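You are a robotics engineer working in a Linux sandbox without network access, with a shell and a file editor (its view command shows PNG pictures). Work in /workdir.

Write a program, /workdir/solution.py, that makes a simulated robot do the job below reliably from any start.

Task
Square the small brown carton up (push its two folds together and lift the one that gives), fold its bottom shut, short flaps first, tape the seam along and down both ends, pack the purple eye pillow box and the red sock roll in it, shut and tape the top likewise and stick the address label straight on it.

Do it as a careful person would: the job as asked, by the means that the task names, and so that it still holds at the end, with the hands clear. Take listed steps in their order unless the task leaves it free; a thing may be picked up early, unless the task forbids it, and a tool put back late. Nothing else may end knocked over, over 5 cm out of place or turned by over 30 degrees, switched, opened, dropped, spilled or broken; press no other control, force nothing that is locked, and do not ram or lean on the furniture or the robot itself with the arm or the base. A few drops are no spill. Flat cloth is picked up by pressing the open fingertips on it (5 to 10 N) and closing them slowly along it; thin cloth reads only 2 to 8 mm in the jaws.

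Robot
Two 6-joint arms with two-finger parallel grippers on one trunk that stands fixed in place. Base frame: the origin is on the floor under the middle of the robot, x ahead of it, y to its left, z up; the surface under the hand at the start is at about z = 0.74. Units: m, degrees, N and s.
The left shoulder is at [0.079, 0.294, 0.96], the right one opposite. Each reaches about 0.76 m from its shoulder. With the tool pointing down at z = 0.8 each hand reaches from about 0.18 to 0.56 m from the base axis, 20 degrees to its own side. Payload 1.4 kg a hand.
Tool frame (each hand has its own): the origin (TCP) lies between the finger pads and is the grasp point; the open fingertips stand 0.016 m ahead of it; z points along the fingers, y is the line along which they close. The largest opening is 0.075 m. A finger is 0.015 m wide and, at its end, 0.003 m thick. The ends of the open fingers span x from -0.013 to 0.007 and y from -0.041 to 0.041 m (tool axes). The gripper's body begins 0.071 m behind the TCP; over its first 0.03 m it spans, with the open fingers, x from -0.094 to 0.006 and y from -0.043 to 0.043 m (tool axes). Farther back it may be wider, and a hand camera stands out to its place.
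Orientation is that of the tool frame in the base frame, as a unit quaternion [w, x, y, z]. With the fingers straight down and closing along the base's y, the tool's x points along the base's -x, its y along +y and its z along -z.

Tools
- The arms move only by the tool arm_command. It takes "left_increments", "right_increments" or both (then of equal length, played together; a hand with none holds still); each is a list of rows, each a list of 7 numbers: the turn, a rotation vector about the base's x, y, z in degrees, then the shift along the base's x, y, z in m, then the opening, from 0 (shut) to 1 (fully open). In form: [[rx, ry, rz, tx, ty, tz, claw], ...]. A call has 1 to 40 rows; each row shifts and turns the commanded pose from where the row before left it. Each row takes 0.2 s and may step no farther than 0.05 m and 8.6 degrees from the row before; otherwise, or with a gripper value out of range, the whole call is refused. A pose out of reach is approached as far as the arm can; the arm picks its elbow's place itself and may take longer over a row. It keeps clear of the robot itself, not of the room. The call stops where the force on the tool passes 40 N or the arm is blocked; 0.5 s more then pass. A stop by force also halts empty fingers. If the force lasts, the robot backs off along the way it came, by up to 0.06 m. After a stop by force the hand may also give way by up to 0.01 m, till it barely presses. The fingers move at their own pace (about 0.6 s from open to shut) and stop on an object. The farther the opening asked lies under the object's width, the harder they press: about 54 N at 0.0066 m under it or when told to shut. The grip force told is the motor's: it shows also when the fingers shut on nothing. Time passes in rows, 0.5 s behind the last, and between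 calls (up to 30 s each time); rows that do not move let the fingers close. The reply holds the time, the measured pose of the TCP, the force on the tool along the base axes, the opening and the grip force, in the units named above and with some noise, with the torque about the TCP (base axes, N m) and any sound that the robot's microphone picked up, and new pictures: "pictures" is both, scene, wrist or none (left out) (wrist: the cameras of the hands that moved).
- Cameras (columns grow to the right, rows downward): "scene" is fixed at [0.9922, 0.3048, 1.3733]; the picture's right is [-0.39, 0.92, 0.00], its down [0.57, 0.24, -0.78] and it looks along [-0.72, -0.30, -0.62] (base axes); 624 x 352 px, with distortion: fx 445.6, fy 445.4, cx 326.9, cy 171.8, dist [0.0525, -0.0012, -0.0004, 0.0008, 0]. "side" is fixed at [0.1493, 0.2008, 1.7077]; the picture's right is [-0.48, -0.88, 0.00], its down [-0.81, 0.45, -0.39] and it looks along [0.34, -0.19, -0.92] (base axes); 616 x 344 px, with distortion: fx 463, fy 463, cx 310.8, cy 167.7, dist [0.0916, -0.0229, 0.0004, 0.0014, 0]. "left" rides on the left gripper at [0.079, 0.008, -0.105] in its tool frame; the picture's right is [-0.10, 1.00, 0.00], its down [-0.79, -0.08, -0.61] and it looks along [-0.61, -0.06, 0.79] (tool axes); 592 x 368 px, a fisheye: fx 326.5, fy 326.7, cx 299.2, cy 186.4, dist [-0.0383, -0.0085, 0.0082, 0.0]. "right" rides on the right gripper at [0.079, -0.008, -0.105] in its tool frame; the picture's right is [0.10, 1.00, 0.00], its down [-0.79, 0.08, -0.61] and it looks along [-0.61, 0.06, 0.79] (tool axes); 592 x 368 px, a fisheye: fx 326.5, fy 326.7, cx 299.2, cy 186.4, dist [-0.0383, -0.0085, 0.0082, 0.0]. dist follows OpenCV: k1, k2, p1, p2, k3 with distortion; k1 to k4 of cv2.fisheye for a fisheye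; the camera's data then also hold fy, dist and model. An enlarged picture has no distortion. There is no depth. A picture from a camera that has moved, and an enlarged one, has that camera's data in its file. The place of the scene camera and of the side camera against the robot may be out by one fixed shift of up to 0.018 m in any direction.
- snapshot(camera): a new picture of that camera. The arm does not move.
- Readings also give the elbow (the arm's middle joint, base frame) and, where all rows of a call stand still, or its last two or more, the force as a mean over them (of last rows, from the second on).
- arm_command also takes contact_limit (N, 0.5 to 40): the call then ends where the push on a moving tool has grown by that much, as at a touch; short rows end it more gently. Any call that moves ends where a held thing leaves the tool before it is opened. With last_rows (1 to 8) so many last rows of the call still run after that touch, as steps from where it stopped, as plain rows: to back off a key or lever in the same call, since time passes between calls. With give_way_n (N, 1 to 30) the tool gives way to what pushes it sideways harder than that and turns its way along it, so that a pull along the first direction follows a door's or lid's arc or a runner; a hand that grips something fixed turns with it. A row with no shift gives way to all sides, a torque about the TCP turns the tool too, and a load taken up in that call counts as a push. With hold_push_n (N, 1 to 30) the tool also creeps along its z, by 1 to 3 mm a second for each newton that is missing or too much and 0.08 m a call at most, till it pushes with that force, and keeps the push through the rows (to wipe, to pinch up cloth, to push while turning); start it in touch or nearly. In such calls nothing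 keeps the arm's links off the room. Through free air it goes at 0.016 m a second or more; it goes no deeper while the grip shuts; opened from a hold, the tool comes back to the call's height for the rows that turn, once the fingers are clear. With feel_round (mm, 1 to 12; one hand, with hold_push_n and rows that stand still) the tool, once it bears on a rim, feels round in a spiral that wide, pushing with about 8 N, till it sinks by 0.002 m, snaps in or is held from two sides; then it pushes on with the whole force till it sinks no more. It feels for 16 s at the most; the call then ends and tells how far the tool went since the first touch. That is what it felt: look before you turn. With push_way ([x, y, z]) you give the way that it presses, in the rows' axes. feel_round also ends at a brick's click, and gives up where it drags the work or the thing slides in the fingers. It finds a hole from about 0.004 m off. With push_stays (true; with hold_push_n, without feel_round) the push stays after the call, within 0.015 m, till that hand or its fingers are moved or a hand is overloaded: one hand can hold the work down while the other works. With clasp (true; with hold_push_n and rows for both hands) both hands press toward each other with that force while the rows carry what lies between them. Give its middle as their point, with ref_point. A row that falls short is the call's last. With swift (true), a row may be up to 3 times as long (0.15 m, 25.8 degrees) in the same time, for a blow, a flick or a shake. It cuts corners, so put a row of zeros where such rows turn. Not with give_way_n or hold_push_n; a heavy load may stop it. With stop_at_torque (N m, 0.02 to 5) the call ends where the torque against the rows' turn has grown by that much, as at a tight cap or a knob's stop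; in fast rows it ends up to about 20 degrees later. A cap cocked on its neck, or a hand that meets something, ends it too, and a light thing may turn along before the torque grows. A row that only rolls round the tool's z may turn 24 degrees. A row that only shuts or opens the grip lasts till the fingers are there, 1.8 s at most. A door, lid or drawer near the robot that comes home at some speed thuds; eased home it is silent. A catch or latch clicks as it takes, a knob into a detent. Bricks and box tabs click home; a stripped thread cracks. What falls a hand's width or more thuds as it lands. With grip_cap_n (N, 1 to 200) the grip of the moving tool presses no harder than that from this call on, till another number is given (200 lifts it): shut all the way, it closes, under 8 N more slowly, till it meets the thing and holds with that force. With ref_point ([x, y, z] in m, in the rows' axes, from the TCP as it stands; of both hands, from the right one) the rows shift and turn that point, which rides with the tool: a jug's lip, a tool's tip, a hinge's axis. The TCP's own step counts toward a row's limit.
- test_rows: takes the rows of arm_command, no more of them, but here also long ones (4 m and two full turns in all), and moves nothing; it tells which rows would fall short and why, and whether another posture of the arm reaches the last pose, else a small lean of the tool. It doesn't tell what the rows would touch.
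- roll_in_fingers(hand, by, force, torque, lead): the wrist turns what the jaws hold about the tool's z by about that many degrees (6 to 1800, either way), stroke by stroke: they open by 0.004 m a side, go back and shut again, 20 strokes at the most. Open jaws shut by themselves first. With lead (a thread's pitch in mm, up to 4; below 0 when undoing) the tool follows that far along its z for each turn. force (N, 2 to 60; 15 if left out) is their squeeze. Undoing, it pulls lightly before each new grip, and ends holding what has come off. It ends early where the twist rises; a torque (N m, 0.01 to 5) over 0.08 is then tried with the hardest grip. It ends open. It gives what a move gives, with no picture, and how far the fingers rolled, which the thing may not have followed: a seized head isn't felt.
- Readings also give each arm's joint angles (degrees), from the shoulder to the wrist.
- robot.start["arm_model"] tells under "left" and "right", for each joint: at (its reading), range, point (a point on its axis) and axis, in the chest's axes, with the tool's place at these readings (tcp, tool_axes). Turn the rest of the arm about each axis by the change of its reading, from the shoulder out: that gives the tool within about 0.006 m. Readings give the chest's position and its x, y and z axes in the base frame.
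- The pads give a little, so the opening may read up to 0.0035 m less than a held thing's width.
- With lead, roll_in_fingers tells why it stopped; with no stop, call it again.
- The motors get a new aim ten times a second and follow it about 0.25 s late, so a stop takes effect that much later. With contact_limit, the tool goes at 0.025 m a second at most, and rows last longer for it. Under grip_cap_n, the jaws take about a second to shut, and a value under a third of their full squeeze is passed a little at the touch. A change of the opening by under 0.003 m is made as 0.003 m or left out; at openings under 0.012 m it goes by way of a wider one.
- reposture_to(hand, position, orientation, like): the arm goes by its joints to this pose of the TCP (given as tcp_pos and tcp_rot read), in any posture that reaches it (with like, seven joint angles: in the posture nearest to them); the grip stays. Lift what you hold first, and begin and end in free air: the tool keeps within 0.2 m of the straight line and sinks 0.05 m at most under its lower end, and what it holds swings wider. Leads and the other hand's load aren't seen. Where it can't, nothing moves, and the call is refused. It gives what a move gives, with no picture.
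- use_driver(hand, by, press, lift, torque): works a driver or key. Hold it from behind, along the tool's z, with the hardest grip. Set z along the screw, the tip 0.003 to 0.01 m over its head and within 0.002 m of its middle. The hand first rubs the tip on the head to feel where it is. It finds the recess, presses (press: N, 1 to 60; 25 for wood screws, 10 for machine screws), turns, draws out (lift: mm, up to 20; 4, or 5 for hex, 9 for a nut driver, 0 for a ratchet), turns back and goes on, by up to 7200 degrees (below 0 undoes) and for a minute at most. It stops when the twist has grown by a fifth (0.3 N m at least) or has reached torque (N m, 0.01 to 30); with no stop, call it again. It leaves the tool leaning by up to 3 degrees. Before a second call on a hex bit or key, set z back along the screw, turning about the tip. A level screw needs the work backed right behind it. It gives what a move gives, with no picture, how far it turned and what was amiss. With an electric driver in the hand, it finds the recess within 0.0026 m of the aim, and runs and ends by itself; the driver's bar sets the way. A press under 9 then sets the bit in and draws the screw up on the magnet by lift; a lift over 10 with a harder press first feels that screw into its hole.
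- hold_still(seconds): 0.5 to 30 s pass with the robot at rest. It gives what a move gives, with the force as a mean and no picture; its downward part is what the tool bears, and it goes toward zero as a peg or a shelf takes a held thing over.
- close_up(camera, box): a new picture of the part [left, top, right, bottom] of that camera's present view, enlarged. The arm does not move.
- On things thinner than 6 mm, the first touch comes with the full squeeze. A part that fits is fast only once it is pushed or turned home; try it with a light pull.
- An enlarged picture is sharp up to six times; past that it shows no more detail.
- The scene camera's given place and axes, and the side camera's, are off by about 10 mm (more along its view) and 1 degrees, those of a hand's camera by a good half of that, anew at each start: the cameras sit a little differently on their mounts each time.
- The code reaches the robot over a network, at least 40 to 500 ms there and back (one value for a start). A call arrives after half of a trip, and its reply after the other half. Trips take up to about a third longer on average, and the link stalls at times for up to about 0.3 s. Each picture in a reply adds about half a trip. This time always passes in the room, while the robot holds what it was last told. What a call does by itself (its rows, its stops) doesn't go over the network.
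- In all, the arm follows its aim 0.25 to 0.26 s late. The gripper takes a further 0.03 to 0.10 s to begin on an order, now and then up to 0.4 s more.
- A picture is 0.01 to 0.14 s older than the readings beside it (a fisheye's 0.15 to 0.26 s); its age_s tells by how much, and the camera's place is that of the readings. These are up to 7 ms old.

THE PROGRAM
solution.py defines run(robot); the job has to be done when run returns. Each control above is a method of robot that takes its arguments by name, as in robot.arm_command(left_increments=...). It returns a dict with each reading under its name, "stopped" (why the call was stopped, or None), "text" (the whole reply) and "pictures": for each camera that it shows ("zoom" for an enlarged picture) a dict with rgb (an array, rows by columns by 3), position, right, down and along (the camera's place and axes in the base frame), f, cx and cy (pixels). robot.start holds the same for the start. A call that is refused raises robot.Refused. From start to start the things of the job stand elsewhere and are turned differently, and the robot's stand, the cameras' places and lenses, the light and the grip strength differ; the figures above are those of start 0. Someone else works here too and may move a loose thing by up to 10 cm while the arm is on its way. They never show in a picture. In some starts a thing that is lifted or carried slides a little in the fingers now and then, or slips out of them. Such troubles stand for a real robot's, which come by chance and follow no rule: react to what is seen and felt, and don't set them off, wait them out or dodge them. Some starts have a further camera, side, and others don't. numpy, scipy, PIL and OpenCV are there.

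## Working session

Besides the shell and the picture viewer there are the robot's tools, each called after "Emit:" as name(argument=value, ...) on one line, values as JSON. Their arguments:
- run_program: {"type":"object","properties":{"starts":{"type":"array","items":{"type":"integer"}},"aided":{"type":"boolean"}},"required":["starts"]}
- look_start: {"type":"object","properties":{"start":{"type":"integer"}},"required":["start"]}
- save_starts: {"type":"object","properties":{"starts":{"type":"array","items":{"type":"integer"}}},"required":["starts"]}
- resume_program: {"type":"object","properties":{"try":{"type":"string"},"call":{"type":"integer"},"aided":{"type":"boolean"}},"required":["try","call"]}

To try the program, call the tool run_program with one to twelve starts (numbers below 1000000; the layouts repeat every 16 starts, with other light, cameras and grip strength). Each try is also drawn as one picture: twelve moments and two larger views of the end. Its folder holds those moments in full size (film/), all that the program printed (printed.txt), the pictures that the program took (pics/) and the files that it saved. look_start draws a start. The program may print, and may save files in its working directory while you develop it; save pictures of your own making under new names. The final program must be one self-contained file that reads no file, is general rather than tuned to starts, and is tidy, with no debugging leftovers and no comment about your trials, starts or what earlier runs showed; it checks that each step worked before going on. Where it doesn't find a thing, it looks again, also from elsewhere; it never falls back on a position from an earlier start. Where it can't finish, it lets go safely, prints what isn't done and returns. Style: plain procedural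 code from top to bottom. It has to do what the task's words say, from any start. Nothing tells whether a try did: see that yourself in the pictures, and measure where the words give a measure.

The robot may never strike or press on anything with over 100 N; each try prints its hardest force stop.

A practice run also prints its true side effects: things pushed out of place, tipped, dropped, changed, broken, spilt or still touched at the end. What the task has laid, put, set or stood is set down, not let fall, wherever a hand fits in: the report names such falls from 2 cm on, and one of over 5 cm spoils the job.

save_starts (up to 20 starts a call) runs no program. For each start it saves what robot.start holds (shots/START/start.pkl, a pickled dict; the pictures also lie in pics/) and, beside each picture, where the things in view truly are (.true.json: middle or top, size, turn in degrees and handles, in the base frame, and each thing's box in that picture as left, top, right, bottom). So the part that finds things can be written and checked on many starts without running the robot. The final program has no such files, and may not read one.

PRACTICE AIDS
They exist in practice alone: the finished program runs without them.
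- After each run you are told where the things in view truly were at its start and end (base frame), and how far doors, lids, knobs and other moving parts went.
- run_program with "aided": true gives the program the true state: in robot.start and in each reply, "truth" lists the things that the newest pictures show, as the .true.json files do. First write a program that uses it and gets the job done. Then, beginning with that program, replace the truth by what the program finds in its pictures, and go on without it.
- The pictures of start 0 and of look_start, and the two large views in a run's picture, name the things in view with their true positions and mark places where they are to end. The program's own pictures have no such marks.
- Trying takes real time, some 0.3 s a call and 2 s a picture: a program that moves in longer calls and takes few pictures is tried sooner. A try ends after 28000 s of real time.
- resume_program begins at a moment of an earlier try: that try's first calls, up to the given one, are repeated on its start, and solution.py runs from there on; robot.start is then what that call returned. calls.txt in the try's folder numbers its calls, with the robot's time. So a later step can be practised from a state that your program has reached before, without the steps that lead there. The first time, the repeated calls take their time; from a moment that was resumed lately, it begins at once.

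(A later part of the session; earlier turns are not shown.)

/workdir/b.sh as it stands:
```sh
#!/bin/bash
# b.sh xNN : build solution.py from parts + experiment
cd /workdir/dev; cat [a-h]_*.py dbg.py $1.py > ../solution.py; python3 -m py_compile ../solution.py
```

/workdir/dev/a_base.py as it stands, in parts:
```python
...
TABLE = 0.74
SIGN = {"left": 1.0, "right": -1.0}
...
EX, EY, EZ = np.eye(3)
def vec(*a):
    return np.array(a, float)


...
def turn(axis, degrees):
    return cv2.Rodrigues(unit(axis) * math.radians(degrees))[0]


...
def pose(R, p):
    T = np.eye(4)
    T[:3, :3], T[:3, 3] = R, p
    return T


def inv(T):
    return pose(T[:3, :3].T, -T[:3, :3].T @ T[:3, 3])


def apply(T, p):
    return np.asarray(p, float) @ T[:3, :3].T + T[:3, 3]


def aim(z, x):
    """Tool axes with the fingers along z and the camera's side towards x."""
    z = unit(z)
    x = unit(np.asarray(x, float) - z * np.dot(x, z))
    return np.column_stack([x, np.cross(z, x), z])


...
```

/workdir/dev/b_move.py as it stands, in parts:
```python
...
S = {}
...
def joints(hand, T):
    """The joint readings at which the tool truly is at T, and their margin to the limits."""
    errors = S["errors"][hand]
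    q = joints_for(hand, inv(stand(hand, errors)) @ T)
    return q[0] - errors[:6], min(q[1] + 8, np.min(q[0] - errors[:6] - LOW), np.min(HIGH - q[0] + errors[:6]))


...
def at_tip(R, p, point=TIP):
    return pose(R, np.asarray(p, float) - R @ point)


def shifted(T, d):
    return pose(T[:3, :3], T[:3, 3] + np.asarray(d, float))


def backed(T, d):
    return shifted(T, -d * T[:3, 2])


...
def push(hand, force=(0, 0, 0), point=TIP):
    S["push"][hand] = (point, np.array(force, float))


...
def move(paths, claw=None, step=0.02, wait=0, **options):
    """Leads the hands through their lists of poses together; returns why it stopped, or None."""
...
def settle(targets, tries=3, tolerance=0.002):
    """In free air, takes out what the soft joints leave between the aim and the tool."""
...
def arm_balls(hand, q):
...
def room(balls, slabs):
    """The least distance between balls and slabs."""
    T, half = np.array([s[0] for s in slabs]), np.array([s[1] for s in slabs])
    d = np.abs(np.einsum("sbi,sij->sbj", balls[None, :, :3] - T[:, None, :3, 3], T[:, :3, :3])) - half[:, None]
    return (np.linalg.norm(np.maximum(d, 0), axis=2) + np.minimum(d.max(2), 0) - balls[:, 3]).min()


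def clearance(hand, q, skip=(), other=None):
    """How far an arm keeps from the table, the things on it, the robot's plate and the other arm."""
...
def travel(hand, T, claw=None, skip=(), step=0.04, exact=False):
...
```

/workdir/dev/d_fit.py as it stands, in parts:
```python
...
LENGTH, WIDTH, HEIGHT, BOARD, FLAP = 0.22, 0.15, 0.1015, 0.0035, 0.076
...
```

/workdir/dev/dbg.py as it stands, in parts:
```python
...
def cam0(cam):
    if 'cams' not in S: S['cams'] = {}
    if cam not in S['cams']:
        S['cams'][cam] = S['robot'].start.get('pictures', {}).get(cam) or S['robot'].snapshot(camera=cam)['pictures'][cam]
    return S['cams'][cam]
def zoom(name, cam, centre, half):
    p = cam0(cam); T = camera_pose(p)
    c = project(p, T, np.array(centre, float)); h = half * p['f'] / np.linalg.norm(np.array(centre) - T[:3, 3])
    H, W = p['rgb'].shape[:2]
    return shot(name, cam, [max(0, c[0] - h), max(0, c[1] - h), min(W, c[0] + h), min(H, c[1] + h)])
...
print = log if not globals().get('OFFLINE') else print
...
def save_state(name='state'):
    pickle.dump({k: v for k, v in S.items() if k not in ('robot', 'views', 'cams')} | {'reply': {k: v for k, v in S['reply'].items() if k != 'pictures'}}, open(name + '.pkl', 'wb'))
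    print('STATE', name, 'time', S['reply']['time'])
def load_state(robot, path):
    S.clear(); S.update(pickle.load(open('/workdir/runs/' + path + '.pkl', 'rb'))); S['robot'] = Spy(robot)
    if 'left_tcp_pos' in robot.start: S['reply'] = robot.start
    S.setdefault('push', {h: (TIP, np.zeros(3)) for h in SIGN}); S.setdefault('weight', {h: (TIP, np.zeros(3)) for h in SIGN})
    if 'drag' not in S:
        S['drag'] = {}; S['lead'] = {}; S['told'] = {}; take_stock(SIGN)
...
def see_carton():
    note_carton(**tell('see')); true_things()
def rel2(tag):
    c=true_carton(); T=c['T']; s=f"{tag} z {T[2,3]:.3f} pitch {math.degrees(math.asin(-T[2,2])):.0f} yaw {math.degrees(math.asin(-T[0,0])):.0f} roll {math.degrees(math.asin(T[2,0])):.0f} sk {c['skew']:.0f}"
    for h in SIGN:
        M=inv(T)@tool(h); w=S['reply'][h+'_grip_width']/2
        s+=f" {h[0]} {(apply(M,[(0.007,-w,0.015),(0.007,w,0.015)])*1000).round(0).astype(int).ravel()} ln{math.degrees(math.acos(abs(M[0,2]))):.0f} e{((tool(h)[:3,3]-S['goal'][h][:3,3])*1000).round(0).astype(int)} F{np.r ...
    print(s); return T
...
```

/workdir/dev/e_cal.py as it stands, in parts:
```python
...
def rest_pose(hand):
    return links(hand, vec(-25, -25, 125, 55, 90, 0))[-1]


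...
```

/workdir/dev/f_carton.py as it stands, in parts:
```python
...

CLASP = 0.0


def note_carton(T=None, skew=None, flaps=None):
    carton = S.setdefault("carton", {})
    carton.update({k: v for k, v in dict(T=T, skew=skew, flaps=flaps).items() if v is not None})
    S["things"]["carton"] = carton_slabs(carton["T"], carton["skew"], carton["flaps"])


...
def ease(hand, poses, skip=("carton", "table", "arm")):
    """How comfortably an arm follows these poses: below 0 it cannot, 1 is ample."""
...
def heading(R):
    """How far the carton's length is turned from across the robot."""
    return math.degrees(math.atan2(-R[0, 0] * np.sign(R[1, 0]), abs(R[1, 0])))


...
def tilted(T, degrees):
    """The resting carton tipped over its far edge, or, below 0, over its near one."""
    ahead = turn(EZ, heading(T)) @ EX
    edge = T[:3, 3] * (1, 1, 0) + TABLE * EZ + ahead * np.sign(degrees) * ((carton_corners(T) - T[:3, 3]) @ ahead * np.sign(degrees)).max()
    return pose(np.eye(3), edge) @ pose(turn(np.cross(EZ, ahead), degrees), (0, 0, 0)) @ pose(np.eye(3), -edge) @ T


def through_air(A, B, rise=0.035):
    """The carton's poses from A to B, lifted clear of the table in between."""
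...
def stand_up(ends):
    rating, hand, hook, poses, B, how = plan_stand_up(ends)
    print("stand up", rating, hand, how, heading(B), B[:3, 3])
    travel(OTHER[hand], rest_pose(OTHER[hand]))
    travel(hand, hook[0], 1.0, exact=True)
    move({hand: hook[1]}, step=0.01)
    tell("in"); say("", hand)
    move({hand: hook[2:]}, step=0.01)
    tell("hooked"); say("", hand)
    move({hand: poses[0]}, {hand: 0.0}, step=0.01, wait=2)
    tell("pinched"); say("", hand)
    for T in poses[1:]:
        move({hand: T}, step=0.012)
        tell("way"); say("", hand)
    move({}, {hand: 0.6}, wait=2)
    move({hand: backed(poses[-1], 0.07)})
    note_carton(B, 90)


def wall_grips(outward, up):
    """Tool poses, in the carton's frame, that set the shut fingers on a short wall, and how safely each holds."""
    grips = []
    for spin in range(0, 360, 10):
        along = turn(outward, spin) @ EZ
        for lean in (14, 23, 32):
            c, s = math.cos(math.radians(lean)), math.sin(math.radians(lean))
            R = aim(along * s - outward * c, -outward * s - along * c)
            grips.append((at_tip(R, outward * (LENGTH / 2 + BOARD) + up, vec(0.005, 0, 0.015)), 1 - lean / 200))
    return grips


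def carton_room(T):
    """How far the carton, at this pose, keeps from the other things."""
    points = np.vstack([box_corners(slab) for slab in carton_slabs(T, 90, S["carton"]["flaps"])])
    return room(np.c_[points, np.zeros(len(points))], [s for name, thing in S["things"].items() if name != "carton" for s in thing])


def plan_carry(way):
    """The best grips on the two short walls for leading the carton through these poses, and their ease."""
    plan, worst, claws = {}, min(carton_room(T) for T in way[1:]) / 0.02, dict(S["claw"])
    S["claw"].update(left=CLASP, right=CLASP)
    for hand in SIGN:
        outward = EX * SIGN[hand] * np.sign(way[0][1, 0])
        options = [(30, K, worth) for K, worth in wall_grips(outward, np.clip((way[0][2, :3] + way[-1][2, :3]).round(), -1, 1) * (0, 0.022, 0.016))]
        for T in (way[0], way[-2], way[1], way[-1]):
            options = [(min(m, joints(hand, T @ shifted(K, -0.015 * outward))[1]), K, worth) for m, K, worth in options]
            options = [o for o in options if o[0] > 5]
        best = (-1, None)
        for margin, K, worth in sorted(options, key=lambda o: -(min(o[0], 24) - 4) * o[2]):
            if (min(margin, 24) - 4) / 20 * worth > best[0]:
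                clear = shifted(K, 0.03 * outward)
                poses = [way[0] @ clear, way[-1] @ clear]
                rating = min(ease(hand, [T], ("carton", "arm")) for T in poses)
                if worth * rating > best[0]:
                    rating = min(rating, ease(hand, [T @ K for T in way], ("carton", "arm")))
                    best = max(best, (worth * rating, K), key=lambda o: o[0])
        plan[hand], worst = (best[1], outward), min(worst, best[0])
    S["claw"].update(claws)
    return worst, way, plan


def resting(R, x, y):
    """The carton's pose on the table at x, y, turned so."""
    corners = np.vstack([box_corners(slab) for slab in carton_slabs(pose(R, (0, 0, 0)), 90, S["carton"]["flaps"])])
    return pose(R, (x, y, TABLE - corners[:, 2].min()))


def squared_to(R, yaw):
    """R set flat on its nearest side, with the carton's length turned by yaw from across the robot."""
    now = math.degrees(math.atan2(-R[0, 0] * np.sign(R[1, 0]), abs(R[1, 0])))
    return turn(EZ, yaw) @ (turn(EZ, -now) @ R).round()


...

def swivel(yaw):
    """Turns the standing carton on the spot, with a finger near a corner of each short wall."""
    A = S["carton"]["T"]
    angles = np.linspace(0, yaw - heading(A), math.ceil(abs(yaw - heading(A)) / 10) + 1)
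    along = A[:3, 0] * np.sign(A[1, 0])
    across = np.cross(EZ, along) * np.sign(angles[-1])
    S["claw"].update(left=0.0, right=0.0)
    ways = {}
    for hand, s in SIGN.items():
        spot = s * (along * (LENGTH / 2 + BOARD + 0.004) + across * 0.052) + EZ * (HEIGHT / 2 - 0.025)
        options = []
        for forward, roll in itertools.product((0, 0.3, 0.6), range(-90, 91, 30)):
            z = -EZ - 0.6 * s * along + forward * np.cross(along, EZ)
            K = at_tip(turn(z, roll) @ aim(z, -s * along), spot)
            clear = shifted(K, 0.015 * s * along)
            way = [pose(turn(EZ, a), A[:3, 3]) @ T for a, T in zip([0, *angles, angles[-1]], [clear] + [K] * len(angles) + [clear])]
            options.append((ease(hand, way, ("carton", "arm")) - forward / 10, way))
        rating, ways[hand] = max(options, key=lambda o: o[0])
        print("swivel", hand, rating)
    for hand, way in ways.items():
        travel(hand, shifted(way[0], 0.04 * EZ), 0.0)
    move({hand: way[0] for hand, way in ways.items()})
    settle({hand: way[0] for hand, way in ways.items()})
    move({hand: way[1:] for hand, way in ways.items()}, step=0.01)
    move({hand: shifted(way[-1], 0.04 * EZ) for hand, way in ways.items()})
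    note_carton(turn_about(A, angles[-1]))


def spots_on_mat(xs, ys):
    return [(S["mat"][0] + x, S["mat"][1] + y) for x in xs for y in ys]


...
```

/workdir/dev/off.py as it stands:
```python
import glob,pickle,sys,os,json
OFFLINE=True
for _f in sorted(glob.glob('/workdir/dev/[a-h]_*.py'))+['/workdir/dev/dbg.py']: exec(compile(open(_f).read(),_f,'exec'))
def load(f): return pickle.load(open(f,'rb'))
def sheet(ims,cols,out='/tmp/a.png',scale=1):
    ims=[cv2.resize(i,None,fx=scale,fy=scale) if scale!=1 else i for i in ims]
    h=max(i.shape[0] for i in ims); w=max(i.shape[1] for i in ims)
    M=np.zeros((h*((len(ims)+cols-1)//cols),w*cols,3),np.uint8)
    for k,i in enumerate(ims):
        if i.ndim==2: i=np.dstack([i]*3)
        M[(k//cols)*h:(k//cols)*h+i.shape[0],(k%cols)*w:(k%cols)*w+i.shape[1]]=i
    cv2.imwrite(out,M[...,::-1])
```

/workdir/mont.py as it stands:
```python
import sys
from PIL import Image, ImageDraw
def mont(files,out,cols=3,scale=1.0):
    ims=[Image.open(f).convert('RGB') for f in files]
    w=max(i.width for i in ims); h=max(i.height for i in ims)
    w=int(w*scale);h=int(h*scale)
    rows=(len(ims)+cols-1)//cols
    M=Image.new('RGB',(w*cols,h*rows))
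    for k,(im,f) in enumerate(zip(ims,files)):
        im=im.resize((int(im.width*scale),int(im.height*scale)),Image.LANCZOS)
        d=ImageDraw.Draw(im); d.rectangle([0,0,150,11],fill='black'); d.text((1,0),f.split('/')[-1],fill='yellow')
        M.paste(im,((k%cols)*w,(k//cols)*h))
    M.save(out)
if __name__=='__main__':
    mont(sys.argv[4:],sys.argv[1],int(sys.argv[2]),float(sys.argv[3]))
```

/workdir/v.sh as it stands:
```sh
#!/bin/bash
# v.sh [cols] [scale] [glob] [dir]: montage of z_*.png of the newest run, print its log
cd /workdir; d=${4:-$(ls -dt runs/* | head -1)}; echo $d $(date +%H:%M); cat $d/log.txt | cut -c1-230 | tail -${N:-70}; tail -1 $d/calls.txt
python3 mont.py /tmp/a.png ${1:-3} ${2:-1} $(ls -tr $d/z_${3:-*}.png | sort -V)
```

Emit:
resume_program(try="056_start0", call=451, aided=true)

```text
start 0: the program ran to its end; ended at 574 s after 107 calls; force stops 0; side effects: none; picture: runs/057_start0/film.png
truly, at the start (base frame, m): small brown carton middle [0.44, 0.015, 0.742], turned -90.0 degrees; purple eye pillow box middle [0.338, 0.28, 0.758], turned -84.0 degrees; small brown carton inside top [0.395, 0.015, 0.818], turned -90.0 degrees; red sock roll middle [0.37, -0.32, 0.76], turned -86.0 degrees; address label middle [0.52, 0.305, 0.815], turned -90.0 degrees; small brown carton back bottom flap middle [0.351, -0.135, 0.751], turned to 0.0 degrees (shut 90.0, open 0.0); small brown carton back wall middle [0.44, -0.135, 0.751], turned to 178.0 degrees (shut 90.0, open 0.0); small brown carton front bottom flap middle [0.351, 0.015, 0.742], turned to 0.0 degrees (shut 90.0, open 0.0); small brown carton left bottom flap middle [0.355, 0.05, 0.748], turned to 0.0 degrees (shut 90.0, open 0.0); small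 brown carton left wall middle [0.44, 0.05, 0.748], turned to 2.0 degrees (shut 90.0, open 0.0); label feeder middle [0.546, 0.305, 0.777], turned -90.0 degrees; small brown carton back top flap middle [0.529, -0.135, 0.751], turned to 0.0 degrees (shut 90.0, open 0.0); small brown carton right top flap middle [0.525, -0.17, 0.744], turned to -0.0 degrees (shut 90.0, open 0.0); small brown carton left top flap middle [0.525, 0.05, 0.748], turned to 0.0 degrees (shut 90.0, open 0.0); small brown carton front top flap middle [0.529, 0.015, 0.742], turned to 0.0 degrees (shut 90.0, open 0.0); red tape gun middle [0.459, -0.448, 0.769], turned 5.0 degrees
truly, at the end (base frame, m): small brown carton middle [0.364, -0.005, 0.792], turned 50.0 degrees; purple eye pillow box middle [0.338, 0.28, 0.758], turned -84.0 degrees; small brown carton inside top [0.423, -0.054, 0.748], turned 50.0 degrees; red sock roll middle [0.37, -0.32, 0.76], turned -86.0 degrees; address label middle [0.52, 0.305, 0.815], turned -90.0 degrees; small brown carton front top flap middle [0.365, -0.005, 0.881], turned to 0.9 degrees (shut 90.0, open 0.0); small brown carton right top flap middle [0.497, 0.034, 0.877], turned to 0.4 degrees (shut 90.0, open 0.0); small brown carton back top flap middle [0.485, -0.099, 0.881], turned to 1.0 degrees (shut 90.0, open 0.0); small brown carton left top flap middle [0.354, -0.137, 0.877], turned to 1.1 degrees (shut 90.0, open 0.0); small brown carton right wall middle [0.497, 0.034, 0.792], turned to 87.8 degrees (shut 90.0, open 0.0); small brown carton front bottom flap middle [0.394, -0.029, 0.742], turned to 90.1 degrees (shut 90.0, open 0.0); small brown carton left wall middle [0.354, -0.138, 0.792], turned to 87.8 degrees (shut 90.0, open 0.0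); small brown carton back wall middle [0.486, -0.099, 0.792], turned to 92.2 degrees (shut 90.0, open 0.0); small brown carton right bottom flap middle [0.474, 0.004, 0.746], turned to 89.9 degrees (shut 90.0, open 0.0); small brown carton left bottom flap middle [0.377, -0.108, 0.746], turned to 89.9 degrees (shut 90.0, open 0.0); small brown carton back bottom flap middle [0.457, -0.075, 0.742], turned to 90.2 degrees (shut 90.0, open 0.0)
truly, parts that move: small brown carton back bottom flap turns from 90 (shut) to 0 (open) degrees: 0 at the start, 0 to 90.3 on the way, 90.2 at the end; small brown carton back wall turns from 90 (shut) to 0 (open) degrees: 178 at the start, 92.2 to 178 on the way, 92.2 at the end; small brown carton front bottom flap turns from 90 (shut) to 0 (open) degrees: 0 at the start, 0 to 90.3 on the way, 90.1 at the end; small brown carton left bottom flap turns from 90 (shut) to 0 (open) degrees: 0 at the start, 0 to 90.3 on the way, 89.9 at the end; small brown carton left wall turns from 90 (shut) to 0 (open) degrees: 2 at the start, 2 to 87.8 on the way, 87.8 at the end; small brown carton back top flap turns from 90 (shut) to 0 (open) degrees: 0 at the start, 0 to 1.5 on the way, 1 at the end; small brown carton right top flap turns from 90 (shut) to 0 (open) degrees: -0 at the start, -0 to 2.6 on the way, 0.4 at the end; small brown carton left top flap turns from 90 (shut) to 0 (open) degrees: 0 at the start, 0 to 2.2 on the way, 1.1 at the end
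```

```bash
cd /workdir && ./v.sh 3 0.7
```

```text
runs/057_start0 00:02
see t 456.7 at [ 0.423 -0.033  0.866] x [-0.72  0.7  -0.  ] z [ 0.  0. -1.] skew 87.7 [90. 90. 90. 90.  0.  1.  1. -0.]
swivel left 1.015688733296968
swivel right 0.9658774630557585
see t 481.5 at [ 0.419 -0.033  0.866] x [-0.16  0.99 -0.  ] z [ 0. -0. -1.] skew 87.7 [90. 90. 90. 90.  0.  1.  1. -0.]
9.141214996908
STATE swivelled time 481.5
here 0.18789006796171256
[[-1.06, 0.42, -0.12], [-1.03, 0.42, -0.09], [-0.01, 0.42, -0.06], [0.18, 0.42, -0.03], [0.22, 0.42, -0.0], [-1.06, 0.46, -0.12], [-1.03, 0.46, -0.09], [-0.02, 0.46, -0.06], [0.18, 0.46, -0.03], [0.06, 0.46, -0.0]]
tip 0.18789006796171256
clasp z 0.867 pitch 90 yaw 9 roll 0 sk 88 l [110 -25 -17 110 -25 -17] ln32 e[-1  1  0] F[-1  8  0] r [-112  -24  -17 -112  -24  -17] ln31 e[-1  0  0] F[ 3 -8  1]
way z 0.907 pitch 88 yaw 9 roll -1 sk 88 l [110 -25 -16 110 -25 -16] ln33 e[-1  0 -6] F[-2  7 -3] r [-112  -24  -17 -112  -24  -17] ln31 e[ 0  0 -3] F[ 2 -7 -4]
way z 0.900 pitch 63 yaw 9 roll -3 sk 88 l [110 -22 -28 110 -22 -28] ln35 e[ 5  1 -6] F[-3  6 -4] r [-112  -23  -16 -112  -23  -16] ln31 e[ 3 -1 -2] F[ 2 -7 -3]
way z 0.902 pitch 50 yaw 7 roll -2 sk 88 l [110 -24 -25 110 -24 -25] ln36 e[ 8  1 -7] F[-2  5 -3] r [-112  -22  -16 -112  -22  -16] ln30 e[ 3 -1 -3] F[ 0 -7 -4]
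way z 0.839 pitch -12 yaw 1 roll 6 sk 88 l [ 99 -68 140  99 -68 140] ln28 e[  4 -12   1] F[-4  1  1] r [-96 -84 134 -96 -84 134] ln31 e[-4 13  1] F[-6  2  0]
way z 0.818 pitch 0 yaw 1 roll -0 sk 88 l [  80 -126   98   80 -126   98] ln32 e[  4 -14  -2] F[-5 -1  0] r [-113 -123   92 -113 -123   92] ln26 e[-3 13  4] F[-6  2  0]
way z 0.818 pitch 0 yaw 1 roll -0 sk 88 l [  82 -121   91   82 -121   91] ln32 e[  4 -13  -5] F[-4 -2  0] r [-114 -124   89 -114 -124   89] ln27 e[-1 12  4] F[-3  1  0]
way z 0.818 pitch 0 yaw 1 roll -0 sk 88 l [  81 -114   84   81 -114   84] ln32 e[  5 -14  -9] F[-6 -2  1] r [-113 -123   86 -113 -123   86] ln29 e[ 1 13  3] F[-4  0  0]
way z 0.818 pitch 0 yaw 1 roll -0 sk 88 l [  81 -105   79   81 -105   79] ln32 e[  5 -15 -13] F[-7 -2  0] r [-112 -120   84 -112 -120   84] ln31 e[ 3 14  2] F[-5  1 -1]
way z 0.818 pitch 0 yaw 1 roll -0 sk 88 l [ 82 -87  78  82 -87  78] ln22 e[ 11 -16  48] F[-7  5 17] r [-111  -46   91 -111  -46   91] ln29 e[ 1 11  9] F[ 1 -2  1]
down z 0.818 pitch 0 yaw 0 roll -0 sk 88 l [ 83 -88  77  83 -88  77] ln19 e[ 15 -16  65] F[-9  4 22] r [-111  -20   96 -111  -20   96] ln31 e[-1 10  1] F[-1 -4  1]
  ! 61 525.0 the left forearm leant on something, up to 4 N
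see t 525.0 at [ 0.531 -0.009  0.851] x [-0.    0.04 -1.  ] z [-1.  -0.1 -0. ] skew 87.8 [90. 90. 90. 90.  0.  1.  1.  2.]
STATE tipped time 525.0
stand up 0.2050866037470721 right (15, -1, -0.035, 18) -38.0 [ 0.43   -0.05    0.7925]
  ! 65 532.3 the left forearm leant on something, up to 10 N
in t 546.7 at [ 0.531 -0.009  0.851] x [-0.    0.04 -1.  ] z [-1.  -0.1 -0. ] skew 87.8 [90. 90. 90. 90.  0.  1.  1.  2.]
 r t 546.7 p [0.4284 0.0733 0.8797] err [1.  2.1 0.2] 0.8 F [-3.1, -4.3, 2.8] w 0.0751 m 22 
hooked t 549.8 at [ 0.551 -0.007  0.857] x [-0.16  0.03 -0.99] z [-0.98 -0.07  0.16] skew 87.8 [90. 90. 90. 90.  0.  1.  1.  1.]
 r t 549.8 p [0.4792 0.0928 0.9217] err [ 0.8  2.7 -7.9] 0.9 F [-1.7, -1.2, -2.7] w 0.0751 m 35 
pinched t 552.0 at [0.559 0.002 0.857] x [-0.16  0.03 -0.99] z [-0.98 -0.08  0.15] skew 87.7 [90. 90. 90. 90.  1.  1.  1.  1.]
 r t 552.0 p [0.4833 0.0675 0.9248] err [ 2.4  7.3 -3.5] 0.9 F [1.8, 4.9, 0.1] w 0.0027 m 34 
way t 554.0 at [ 0.558 -0.002  0.886] x [-0.17  0.01 -0.98] z [-0.98 -0.08  0.17] skew 87.7 [90. 90. 90. 90.  1.  1.  1.  1.]
 r t 554.0 p [0.4831 0.065  0.9543] err [  2.2   4.8 -12.8] 1.9 F [-0.4, 0.5, -3.9] w 0.0027 m 38 
way t 556.3 at [ 0.536 -0.011  0.9  ] x [-0.2  -0.27 -0.94] z [-0.97 -0.09  0.23] skew 87.8 [90. 90. 90. 90.  0.  1.  1.  1.]
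 r t 556.3 p [0.457  0.0699 0.9498] err [  0.6   4.3 -10.9] 1.5 F [0.3, 0.1, -4.1] w 0.0027 m 37 
way t 558.5 at [ 0.514 -0.019  0.907] x [-0.3  -0.51 -0.81] z [-0.92 -0.08  0.39] skew 87.8 [90. 90. 90. 90. -1.  1.  1.  1.]
 r t 558.5 p [0.4353 0.0681 0.947 ] err [-0.2  2.8 -9.2] 1.5 F [-0.1, -0.6, -4.2] w 0.0027 m 38 
way t 560.9 at [ 0.492 -0.024  0.906] x [-0.42 -0.66 -0.62] z [-0.8  -0.05  0.6 ] skew 87.8 [90. 90. 90. 90. -1.  1.  1.  1.]
 r t 560.9 p [0.4174 0.0658 0.9464] err [ 0.3  4.2 -2.2] 1.1 F [0.7, -1.6, -1.1] w 0.0027 m 44 
way t 563.1 at [ 0.466 -0.032  0.886] x [-0.54 -0.74 -0.41] z [-0.59 -0.02  0.8 ] skew 87.8 [90. 90. 90. 90. -2.  1.  1.  1.]
 r t 563.1 p [0.4024 0.0571 0.9374] err [-0.5  2.  -1.7] 1.5 F [-3.6, -5.6, -2.8] w 0.0027 m 47 
way t 565.4 at [ 0.442 -0.042  0.861] x [-0.61 -0.76 -0.24] z [-0.32 -0.04  0.95] skew 87.8 [90. 90. 90. 90. -2.  1.  1.  1.]
 r t 565.4 p [0.394  0.045  0.9304] err [-0.4  0.8  0.1] 2.0 F [-6.9, -9.3, -3.5] w 0.0027 m 30 
way t 567.6 at [ 0.422 -0.052  0.836] x [-0.63 -0.76 -0.15] z [-0.06 -0.15  0.99] skew 87.8 [90. 90. 90. 90. -2.  1.  1.  1.]
 r t 567.6 p [0.3921 0.0255 0.9258] err [1.  0.6 1.6] 2.4 F [-0.7, -0.2, -0.9] w 0.0027 m 23 
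way t 569.5 at [ 0.422 -0.056  0.807] x [-0.63 -0.76 -0.14] z [-0.09 -0.11  0.99] skew 87.8 [90. 90. 90. 90.  1.  1.  1.  1.]
 r t 569.5 p [0.391  0.0245 0.8926] err [-0.1 -0.4  3.3] 2.6 F [2.8, 3.7, 3.8] w 0.0027 m 30 
see t 573.1 at [ 0.423 -0.054  0.792] x [-0.64 -0.77 -0.  ] z [-0.  0.  1.] skew 87.8 [90. 90. 90. 90.  1.  1.  1.  0.]
STATE state time 573.1
558 573.9 s close_up
```

View /tmp/a.png

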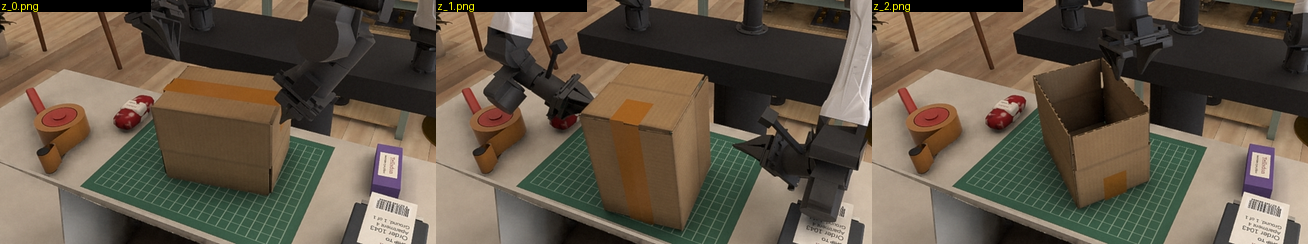

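```bash
cd /workdir
cat > dev/t23.py <<'E'
from off import *
S.update(load('/workdir/runs/056_start0/parked.pkl'))
T0=S['carton']['T']; note_carton(skew=90); print({k:np.round(v[0][0][:3,3],3).tolist() for k,v in S['things'].items()})
def edge_grip(A,side,pitch,depth=0.017,high=0.033):
    f=A[:3,0]*np.sign(A[1,0]); w=np.cross(EZ,f); p=A[:3,3]*(1,1,0)+EZ*(TABLE+high)+f*(0.109-depth)+w*side*(WIDTH+BOARD)/2
    z=-f*math.cos(math.radians(pitch))-EZ*math.sin(math.radians(pitch))
    return at_tip(aim(z,EZ),p),f,w
S['claw']['left']=0.3
for x,y,yaw in [(x,y,a) for x in (0.38,0.43,0.48) for y in (-0.05,) for a in (30,40,50)]:
    A=pose(turn(EZ,yaw-heading(T0))@T0[:3,:3],(x,y,T0[2,3])); note_carton(A)
    for side in (1,-1):
        G,f,w=edge_grip(A,side,40); K=inv(A)@G
        q,m=joints('left',G); q2,m2=joints('left',backed(G,0.04))
        sl=S['things']['carton']
        out=[]
        for yaw2 in (30,50,70,85):
            R=turn(EZ,yaw2-yaw)@turn(f,90*side)@A[:3,:3]
            if (R@K[:3,3]-0*EZ)[2]<0: R=turn(EZ,yaw2-yaw)@turn(f,-90*side)@A[:3,:3]
            B=resting(R,x,y); way=through_air(A,B,0.01)
            out.append((yaw2,round(ease('left',[T@K for T in way],('carton','arm')),2),round(joints('left',B@K)[1]),round(min(carton_room(T) for T in way),2)))
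        print(x,y,yaw,side,round(m),round(m2),round(clearance('left',q2,('carton','arm')),3),round(clearance('left',q,('carton','arm')),3),round(room(arm_balls('left',q),sl[:4]),3),[tuple(float(v) for v in o) for o in out])
E
cd dev; python3 t23.py
```

```text
{'leaflet': [0.685, -0.062, 0.87], 'box': [0.338, 0.28, 0.758], 'sock': [0.37, -0.32, 0.76], 'feeder': [0.546, 0.305, 0.777], 'carton': [0.368, -0.087, 0.866], 'label': [0.52, 0.305, 0.815]}
0.38 -0.05 30 1 -58 -57 -0.024 -0.022 0.009 [(30.0, -14.92, -29.0, 0.09), (50.0, -14.79, -27.0, 0.08), (70.0, -14.6, -12.0, 0.08), (85.0, -14.45, 1.0, 0.09)]
0.38 -0.05 30 -1 -33 -29 0.023 0.009 0.009 [(30.0, -2.87, -23.0, 0.08), (50.0, -2.87, -26.0, 0.08), (70.0, -11.11, -16.0, 0.1), (85.0, -12.45, -25.0, 0.1)]
0.38 -0.05 40 1 -52 -50 -0.035 -0.042 0.009 [(30.0, -3.79, -29.0, 0.09), (50.0, -3.79, -27.0, 0.08), (70.0, -3.79, -12.0, 0.08), (85.0, -3.79, 1.0, 0.09)]
0.38 -0.05 40 -1 -47 -44 0.027 0.009 0.009 [(30.0, -3.53, -23.0, 0.08), (50.0, -3.53, -26.0, 0.08), (70.0, -11.46, -16.0, 0.1), (85.0, -14.36, -25.0, 0.1)]
0.38 -0.05 50 1 -38 -35 -0.061 -0.045 0.009 [(30.0, -3.13, -29.0, 0.09), (50.0, -3.13, -27.0, 0.08), (70.0, -3.13, -12.0, 0.08), (85.0, -3.13, 1.0, 0.09)]
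0.38 -0.05 50 -1 -60 -60 -0.006 0.009 0.009 [(30.0, -4.21, -23.0, 0.08), (50.0, -4.21, -26.0, 0.08), (70.0, -11.92, -16.0, 0.1), (85.0, -15.1, -25.0, 0.11)]
0.43 -0.05 30 1 -52 -50 0.009 0.009 0.009 [(30.0, -14.94, -19.0, 0.07), (50.0, -14.81, -19.0, 0.07), (70.0, -14.61, -8.0, 0.07), (85.0, -14.46, 4.0, 0.07)]
0.43 -0.05 30 -1 -31 -27 0.027 0.009 0.009 [(30.0, -2.74, -12.0, 0.03), (50.0, -2.74, -18.0, 0.03), (70.0, -2.74, -1.0, 0.05), (85.0, -13.51, -26.0, 0.05)]
0.43 -0.05 40 1 -59 -58 -0.014 -0.001 0.009 [(30.0, -4.13, -19.0, 0.06), (50.0, -4.13, -19.0, 0.06), (70.0, -4.13, -8.0, 0.06), (85.0, -4.13, 4.0, 0.06)]
0.43 -0.05 40 -1 -43 -41 0.032 0.009 0.009 [(30.0, -3.37, -12.0, 0.03), (50.0, -3.37, -18.0, 0.03), (70.0, -3.37, -1.0, 0.05), (85.0, -13.36, -26.0, 0.06)]
0.43 -0.05 50 1 -46 -44 -0.02 -0.015 0.009 [(30.0, -3.5, -19.0, 0.06), (50.0, -3.5, -19.0, 0.06), (70.0, -3.5, -8.0, 0.06), (85.0, -3.5, 4.0, 0.06)]
0.43 -0.05 50 -1 -56 -55 0.035 0.009 0.009 [(30.0, -4.0, -12.0, 0.03), (50.0, -4.0, -18.0, 0.03), (70.0, -4.0, -1.0, 0.05), (85.0, -13.44, -26.0, 0.06)]
0.48 -0.05 30 1 -47 -45 0.035 0.009 0.009 [(30.0, -14.96, -10.0, 0.02), (50.0, -14.81, -11.0, 0.02), (70.0, -14.63, -4.0, 0.02), (85.0, -14.48, 7.0, 0.02)]
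0.48 -0.05 30 -1 -29 -25 0.026 0.009 0.009 [(30.0, -2.64, -3.0, -0.01), (50.0, -2.64, -9.0, -0.01), (70.0, -2.64, -1.0, -0.0), (85.0, -10.04, -26.0, 0.01)]
0.48 -0.05 40 1 -60 -60 0.026 0.009 0.009 [(30.0, -15.09, -10.0, 0.01), (50.0, -14.91, -11.0, 0.01), (70.0, -14.74, -4.0, 0.01), (85.0, -14.62, 7.0, 0.01)]
0.48 -0.05 40 -1 -41 -39 0.035 0.009 0.009 [(30.0, -3.25, -3.0, -0.01), (50.0, -3.25, -9.0, -0.01), (70.0, -3.25, -1.0, -0.0), (85.0, -10.53, -26.0, 0.01)]
0.48 -0.05 50 1 -52 -51 0.009 0.009 0.009 [(30.0, -3.79, -10.0, 0.01), (50.0, -3.79, -11.0, 0.01), (70.0, -3.79, -4.0, 0.01), (85.0, -3.79, 7.0, 0.01)]
0.48 -0.05 50 -1 -53 -52 0.035 0.009 0.009 [(30.0, -3.84, -3.0, -0.01), (50.0, -3.84, -9.0, -0.01), (70.0, -3.84, -1.0, -0.0), (85.0, -11.12, -26.0, 0.01)]
```

```bash
cd /workdir; python3 - <<'E'
s=open('dev/f_carton.py').read()
a=s.index("def wall_grips"); b=s.index("def carton_room"); s=s[:a]+s[b:]
a=s.index("def plan_carry"); b=s.index("def resting"); s=s[:a]+s[b:]
a=s.index("def squared_to"); b=s.index("def swivel"); s=s[:a]+s[b:]
s=s[:s.index("def spots_on_mat")].replace("CLASP = 0.0\n\n\n","")
s+='''def plan_roll(A, back):
    """The carton's poses as it rolls over its far edge and slides back, and both hands' poses on its short walls."""
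    ahead, across = turn(EZ, heading(A)) @ EX, turn(EZ, heading(A)) @ EY
    tilts = np.linspace(0.01, 90, 10)
    way = [shifted(tilted(A, a), -ahead * back * np.interp(a, (0, 40, 70, 90), (0, 0.65, 0.65, 1))) for a in tilts]
    worst, plan = min(carton_room(T) for T in way[3:]) / 0.02, {}
    for hand, s in SIGN.items():
        spot = apply(inv(A), A[:3, 3] + s * across * (LENGTH / 2 + BOARD) - 0.05 * ahead + (HEIGHT / 2 - 0.025) * EZ)
        options = []
        for lean, dip, roll in itertools.product((8, 12, 16, 20, 24), (0, 30, 60), (-30, 0, 30)):
            side = turn(across, dip) @ ahead
            z = side * math.sin(math.radians(lean)) - s * across * math.cos(math.radians(lean))
            poses = [at_tip(turn(s * -z, a - 45 + roll) @ aim(z, -side), apply(T, spot), vec(0, 0, 0.016)) for a, T in zip(tilts, way)]
            clear = [shifted(T, 0.025 * s * across) for T in (poses[0], poses[-1])]
            rating = ease(hand, [clear[0], *poses[::3], clear[1]], ("carton", "arm"))
            options.append((min(rating, 0.5 + rating / 10) - lean / 60 + 0.3 - abs(roll) / 600, [clear[0], *poses, clear[1]], (lean, dip, roll, rating)))
        rating, plan[hand], how = max(options, key=lambda o: o[0])
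        worst = min(worst, rating)
        S["how"] = S.get("how", [])[-1:] + [np.round(how, 2).tolist()]
    return worst, way, plan


def roll_over(back):
    """Clasps the standing carton by its short walls and lays it down away from the robot."""
    S["claw"].update(left=0.0, right=0.0)
    rating, way, plan = plan_roll(S["carton"]["T"], back)
    print("roll", rating, S["how"])
    across = turn(EZ, heading(way[0])) @ EY
    for hand, poses in plan.items():
        travel(hand, poses[0], 0.0)
    settle({hand: poses[0] for hand, poses in plan.items()})
    move({hand: poses[1] for hand, poses in plan.items()}, step=0.006)
    for hand, s in SIGN.items():
        push(hand, -6 * s * across)
    move({hand: poses[1] for hand, poses in plan.items()}, wait=2)
    for k in range(2, len(way) + 1):
        move({hand: shifted(poses[k], 0.005 * EZ * (k < len(way))) for hand, poses in plan.items()}, step=0.012)
        rel2("way")
    for hand in SIGN:
        push(hand)
    move({hand: poses[-2:] for hand, poses in plan.items()}, step=0.008)
    note_carton(way[-1])
'''
s=s.replace("BOARD + 0.004) + across * 0.052)","BOARD) + across * 0.052)")
open('dev/f_carton.py','w').write(s)
E
cat > dev/t24.py <<'E'
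from off import *
S.update(load('/workdir/runs/056_start0/parked.pkl'))
T0=S['carton']['T']; note_carton(skew=90); S['claw'].update(left=0,right=0)
for x,y,yaw in [(x,y,a) for x in (0.38,0.43,0.48) for y in (-0.05,0) for a in (-14,-7,0,7)]:
    A=pose(turn(EZ,yaw-heading(T0))@T0[:3,:3],(x,y,T0[2,3])); note_carton(A)
    r,way,plan=plan_roll(A,0.15); print(x,y,yaw,round(r,2),S['how'],way[-1][:3,3].round(3))
E
cd dev; time python3 t24.py
```

```text
0.38 -0.05 -14 0.03 [[20.0, 60.0, -30.0, 0.54], [16.0, 60.0, -30.0, 0.05]] [ 0.433 -0.063  0.819]
0.38 -0.05 -7 0.22 [[20.0, 30.0, -30.0, 0.3], [24.0, 60.0, -30.0, 0.74]] [ 0.435 -0.057  0.819]
0.38 -0.05 0 -0.14 [[24.0, 30.0, -30.0, 0.01], [16.0, 60.0, 0.0, 0.45]] [ 0.435 -0.05   0.819]
0.38 -0.05 7 -1.34 [[16.0, 30.0, -30.0, -1.33], [16.0, 60.0, 0.0, 0.5]] [ 0.435 -0.043  0.819]
0.38 0 -14 -1.2 [[16.0, 30.0, -30.0, -0.12], [16.0, 30.0, -30.0, -1.19]] [ 0.433 -0.013  0.819]
0.38 0 -7 -0.41 [[24.0, 60.0, -30.0, -0.26], [16.0, 30.0, -30.0, 0.09]] [ 0.435 -0.007  0.819]
0.38 0 0 -0.34 [[24.0, 60.0, -30.0, -0.19], [16.0, 60.0, -30.0, 0.5]] [0.435 0.    0.819]
0.38 0 7 -0.04 [[20.0, 30.0, -30.0, 0.05], [20.0, 60.0, -30.0, 0.64]] [0.435 0.007 0.819]
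0.43 -0.05 -14 0.15 [[20.0, 60.0, -30.0, 0.54], [16.0, 30.0, -30.0, 0.17]] [ 0.483 -0.063  0.819]
0.43 -0.05 -7 0.34 [[16.0, 60.0, -30.0, 0.35], [20.0, 60.0, -30.0, 0.66]] [ 0.485 -0.057  0.819]
0.43 -0.05 0 -0.07 [[20.0, 30.0, -30.0, 0.01], [20.0, 60.0, -30.0, 0.64]] [ 0.485 -0.05   0.819]
0.43 -0.05 7 -1.31 [[20.0, 30.0, -30.0, -1.23], [20.0, 60.0, 0.0, 0.64]] [ 0.485 -0.043  0.819]
0.43 0 -14 -1.2 [[16.0, 30.0, -30.0, -0.12], [16.0, 30.0, -30.0, -1.18]] [ 0.483 -0.013  0.819]
0.43 0 -7 -0.85 [[12.0, 60.0, 0.0, -0.95], [16.0, 30.0, -30.0, 0.08]] [ 0.485 -0.007  0.819]
0.43 0 0 -0.94 [[8.0, 30.0, -30.0, -1.06], [16.0, 60.0, -30.0, 0.51]] [0.485 0.    0.819]
0.43 0 7 -1.03 [[16.0, 30.0, -30.0, -1.01], [20.0, 60.0, -30.0, 0.64]] [0.485 0.007 0.819]
0.48 -0.05 -14 -1.02 [[24.0, 0.0, -30.0, -0.87], [16.0, 30.0, -30.0, 0.11]] [ 0.533 -0.063  0.819]
0.48 -0.05 -7 0.33 [[20.0, 60.0, -30.0, 0.41], [16.0, 60.0, -30.0, 0.51]] [ 0.535 -0.057  0.819]
0.48 -0.05 0 -0.03 [[20.0, 30.0, -30.0, 0.05], [20.0, 60.0, -30.0, 0.64]] [ 0.535 -0.05   0.819]
0.48 -0.05 7 -0.93 [[8.0, 0.0, -30.0, -1.05], [20.0, 60.0, 0.0, 0.64]] [ 0.535 -0.043  0.819]
0.48 0 -14 -1.21 [[24.0, 30.0, 0.0, -0.33], [16.0, 30.0, -30.0, -1.19]] [ 0.533 -0.013  0.819]
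0.48 0 -7 -0.5 [[20.0, 0.0, -30.0, -0.41], [16.0, 30.0, -30.0, 0.08]] [ 0.535 -0.007  0.819]
0.48 0 0 -0.93 [[8.0, 30.0, -30.0, -1.05], [16.0, 60.0, -30.0, 0.51]] [0.535 0.    0.819]
0.48 0 7 -0.95 [[8.0, 0.0, -30.0, -1.07], [24.0, 60.0, -30.0, 0.72]] [0.535 0.007 0.819]
real	0m4.116s
user	0m3.620s
sys	0m0.092s
```

```bash
cd /workdir && sed -i 's/(0, 30, 60), (-30, 0, 30)):/(0, 20, 40, 60), range(-120, 1, 20)):/; s/abs(roll) \/ 600/abs(roll) \/ 1500/' dev/f_carton.py && cd dev && cat >> t24.py <<'E'
A=pose(turn(EZ,-7-heading(T0))@T0[:3,:3],(0.43,-0.05,T0[2,3])); note_carton(A); r,way,plan=plan_roll(A,0.15)
for h in plan:
    for T in plan[h][::2]+plan[h][-1:]: q,m=joints(h,T); print(h,q.round(),round(m),round(clearance(h,q,('carton','arm')),3))
print(S['errors'])
E
time python3 t24.py
```

```text
0.38 -0.05 -14 0.42 [[20.0, 60.0, -20.0, 0.54], [16.0, 60.0, -60.0, 0.43]] [ 0.433 -0.063  0.819]
0.38 -0.05 -7 0.49 [[20.0, 60.0, -40.0, 0.63], [20.0, 60.0, -60.0, 0.67]] [ 0.435 -0.057  0.819]
0.38 -0.05 0 0.51 [[16.0, 40.0, -60.0, 0.63], [20.0, 60.0, -20.0, 0.56]] [ 0.435 -0.05   0.819]
0.38 -0.05 7 0.54 [[12.0, 60.0, -100.0, 0.54], [16.0, 60.0, 0.0, 0.5]] [ 0.435 -0.043  0.819]
0.38 0 -14 0.31 [[20.0, 60.0, -100.0, 0.54], [8.0, 60.0, -60.0, 0.18]] [ 0.433 -0.013  0.819]
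0.38 0 -7 0.45 [[20.0, 60.0, -100.0, 0.55], [16.0, 60.0, -60.0, 0.63]] [ 0.435 -0.007  0.819]
0.38 0 0 0.47 [[20.0, 40.0, -80.0, 0.58], [20.0, 60.0, -40.0, 0.7]] [0.435 0.    0.819]
0.38 0 7 0.52 [[16.0, 60.0, -100.0, 0.56], [20.0, 60.0, -20.0, 0.64]] [0.435 0.007 0.819]
0.43 -0.05 -14 0.49 [[20.0, 60.0, -20.0, 0.54], [16.0, 40.0, -40.0, 0.58]] [ 0.483 -0.063  0.819]
0.43 -0.05 -7 0.5 [[20.0, 60.0, -40.0, 0.62], [20.0, 60.0, -40.0, 0.69]] [ 0.485 -0.057  0.819]
0.43 -0.05 0 0.52 [[16.0, 20.0, -60.0, 0.65], [20.0, 60.0, -20.0, 0.64]] [ 0.485 -0.05   0.819]
0.43 -0.05 7 0.53 [[12.0, 40.0, -80.0, 0.7], [20.0, 60.0, 0.0, 0.64]] [ 0.485 -0.043  0.819]
0.43 0 -14 0.3 [[24.0, 40.0, -80.0, 0.45], [12.0, 60.0, -80.0, 0.66]] [ 0.483 -0.013  0.819]
0.43 0 -7 0.45 [[20.0, 60.0, -100.0, 0.55], [16.0, 40.0, -60.0, 0.68]] [ 0.485 -0.007  0.819]
0.43 0 0 0.47 [[20.0, 40.0, -80.0, 0.59], [16.0, 60.0, -40.0, 0.51]] [0.485 0.    0.819]
0.43 0 7 0.52 [[16.0, 40.0, -100.0, 0.62], [20.0, 60.0, -20.0, 0.64]] [0.485 0.007 0.819]
0.48 -0.05 -14 -0.13 [[24.0, 20.0, -120.0, 0.51], [16.0, 40.0, -60.0, 0.68]] [ 0.533 -0.063  0.819]
0.48 -0.05 -7 0.33 [[20.0, 40.0, -120.0, 0.61], [16.0, 60.0, -40.0, 0.51]] [ 0.535 -0.057  0.819]
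0.48 -0.05 0 0.52 [[16.0, 20.0, -60.0, 0.63], [20.0, 60.0, -20.0, 0.64]] [ 0.535 -0.05   0.819]
0.48 -0.05 7 0.33 [[12.0, 20.0, -60.0, 0.61], [20.0, 60.0, 0.0, 0.64]] [ 0.535 -0.043  0.819]
0.48 0 -14 -0.26 [[24.0, 20.0, -100.0, -0.09], [8.0, 40.0, -60.0, 0.57]] [ 0.533 -0.013  0.819]
0.48 0 -7 0.33 [[24.0, 40.0, -120.0, 0.64], [12.0, 20.0, -40.0, 0.52]] [ 0.535 -0.007  0.819]
0.48 0 0 0.47 [[20.0, 40.0, -80.0, 0.6], [16.0, 60.0, -40.0, 0.51]] [0.535 0.    0.819]
0.48 0 7 0.33 [[16.0, 40.0, -100.0, 0.64], [20.0, 60.0, -20.0, 0.64]] [0.535 0.007 0.819]
left [  5.  29. 114.  11.  19.   2.] 17 0.1
left [  9.  27. 114.   5.  20.  21.] 18 0.121
left [  8.  29. 108.  11.  20.  39.] 18 0.116
left [ 7. 38. 96. 15. 20. 57.] 18 0.097
left [ 7. 54. 77. 19. 19. 77.] 17 0.064
left [ 7. 58. 83.  9. 19. 97.] 17 0.028
left [ 4. 59. 79. 19. 18. 89.] 16 0.026
right [-10.  14. 134.   9.  20.  -7.] 18 0.098
right [ -6.  12. 135.  -1.  22.  16.] 20 0.103
right [ -7.  14. 130.   5.  21.  33.] 19 0.131
right [ -7.  23. 120.   7.  21.  52.] 19 0.111
right [ -7.  38. 106.   7.  21.  71.] 19 0.092
right [ -7.  44. 111.  -4.  21.  91.] 19 0.036
right [-11.  45. 107.   9.  19.  81.] 17 0.032
{'left': array([ 0.5028,  0.5856,  0.8489, -1.8903,  0.4094, -0.0311,  0.2894, -1.26  , -0.0537, -4.7499,  0.8642, -2.5146, -0.3346, -0.1311, -0.2316,  0.701 ,  6.5435,  0.8762]), 'right': array([ -0.4901,   0.1494,   0.491 ,   1.9418,  -1.4316,   1.6139,  -0.264 ,  -0.8356,  -0.057 ,   8.0922,  -0.5104,  -6.3898,  -0.3921,   0.1504,   0.5137,   4.7149,  -4.7957, -10.5503])}
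real	0m13.350s
user	0m12.823s
sys	0m0.078s
```

```bash
cd /workdir && sed -i 's/min(rating, 0.5 + rating \/ 10) - lean \/ 60 + 0.3/min(rating, 0.3 + rating \/ 10) - lean \/ 60 + 0.3/' dev/f_carton.py && cat > dev/x32.py <<'E'
def run(robot):
    load_state(robot,'056_start0/parked'); cam0('scene'); cam0('side'); see_carton(); c=S['carton']['T'][:3,3]
    travel('left',rest_pose('left'))
    swivel(-3); see_carton(); print(heading(S['carton']['T'])); zoom(0,'scene',c,0.25); save_state('swivelled')
    roll_over(0.16); see_carton(); zoom(1,'scene',c,0.25); save_state('tipped')
    stand_up([((52,0.43,-0.05),0),((45,0.43,-0.05),-0.2)]); see_carton(); zoom(2,'scene',c,0.25); save_state()
E
sed -i 's/        tell("way"); say("", hand)/        pass/; s/    tell("in"); say("", hand)//' dev/f_carton.py; ./b.sh x32
```

```text
(no output)
```

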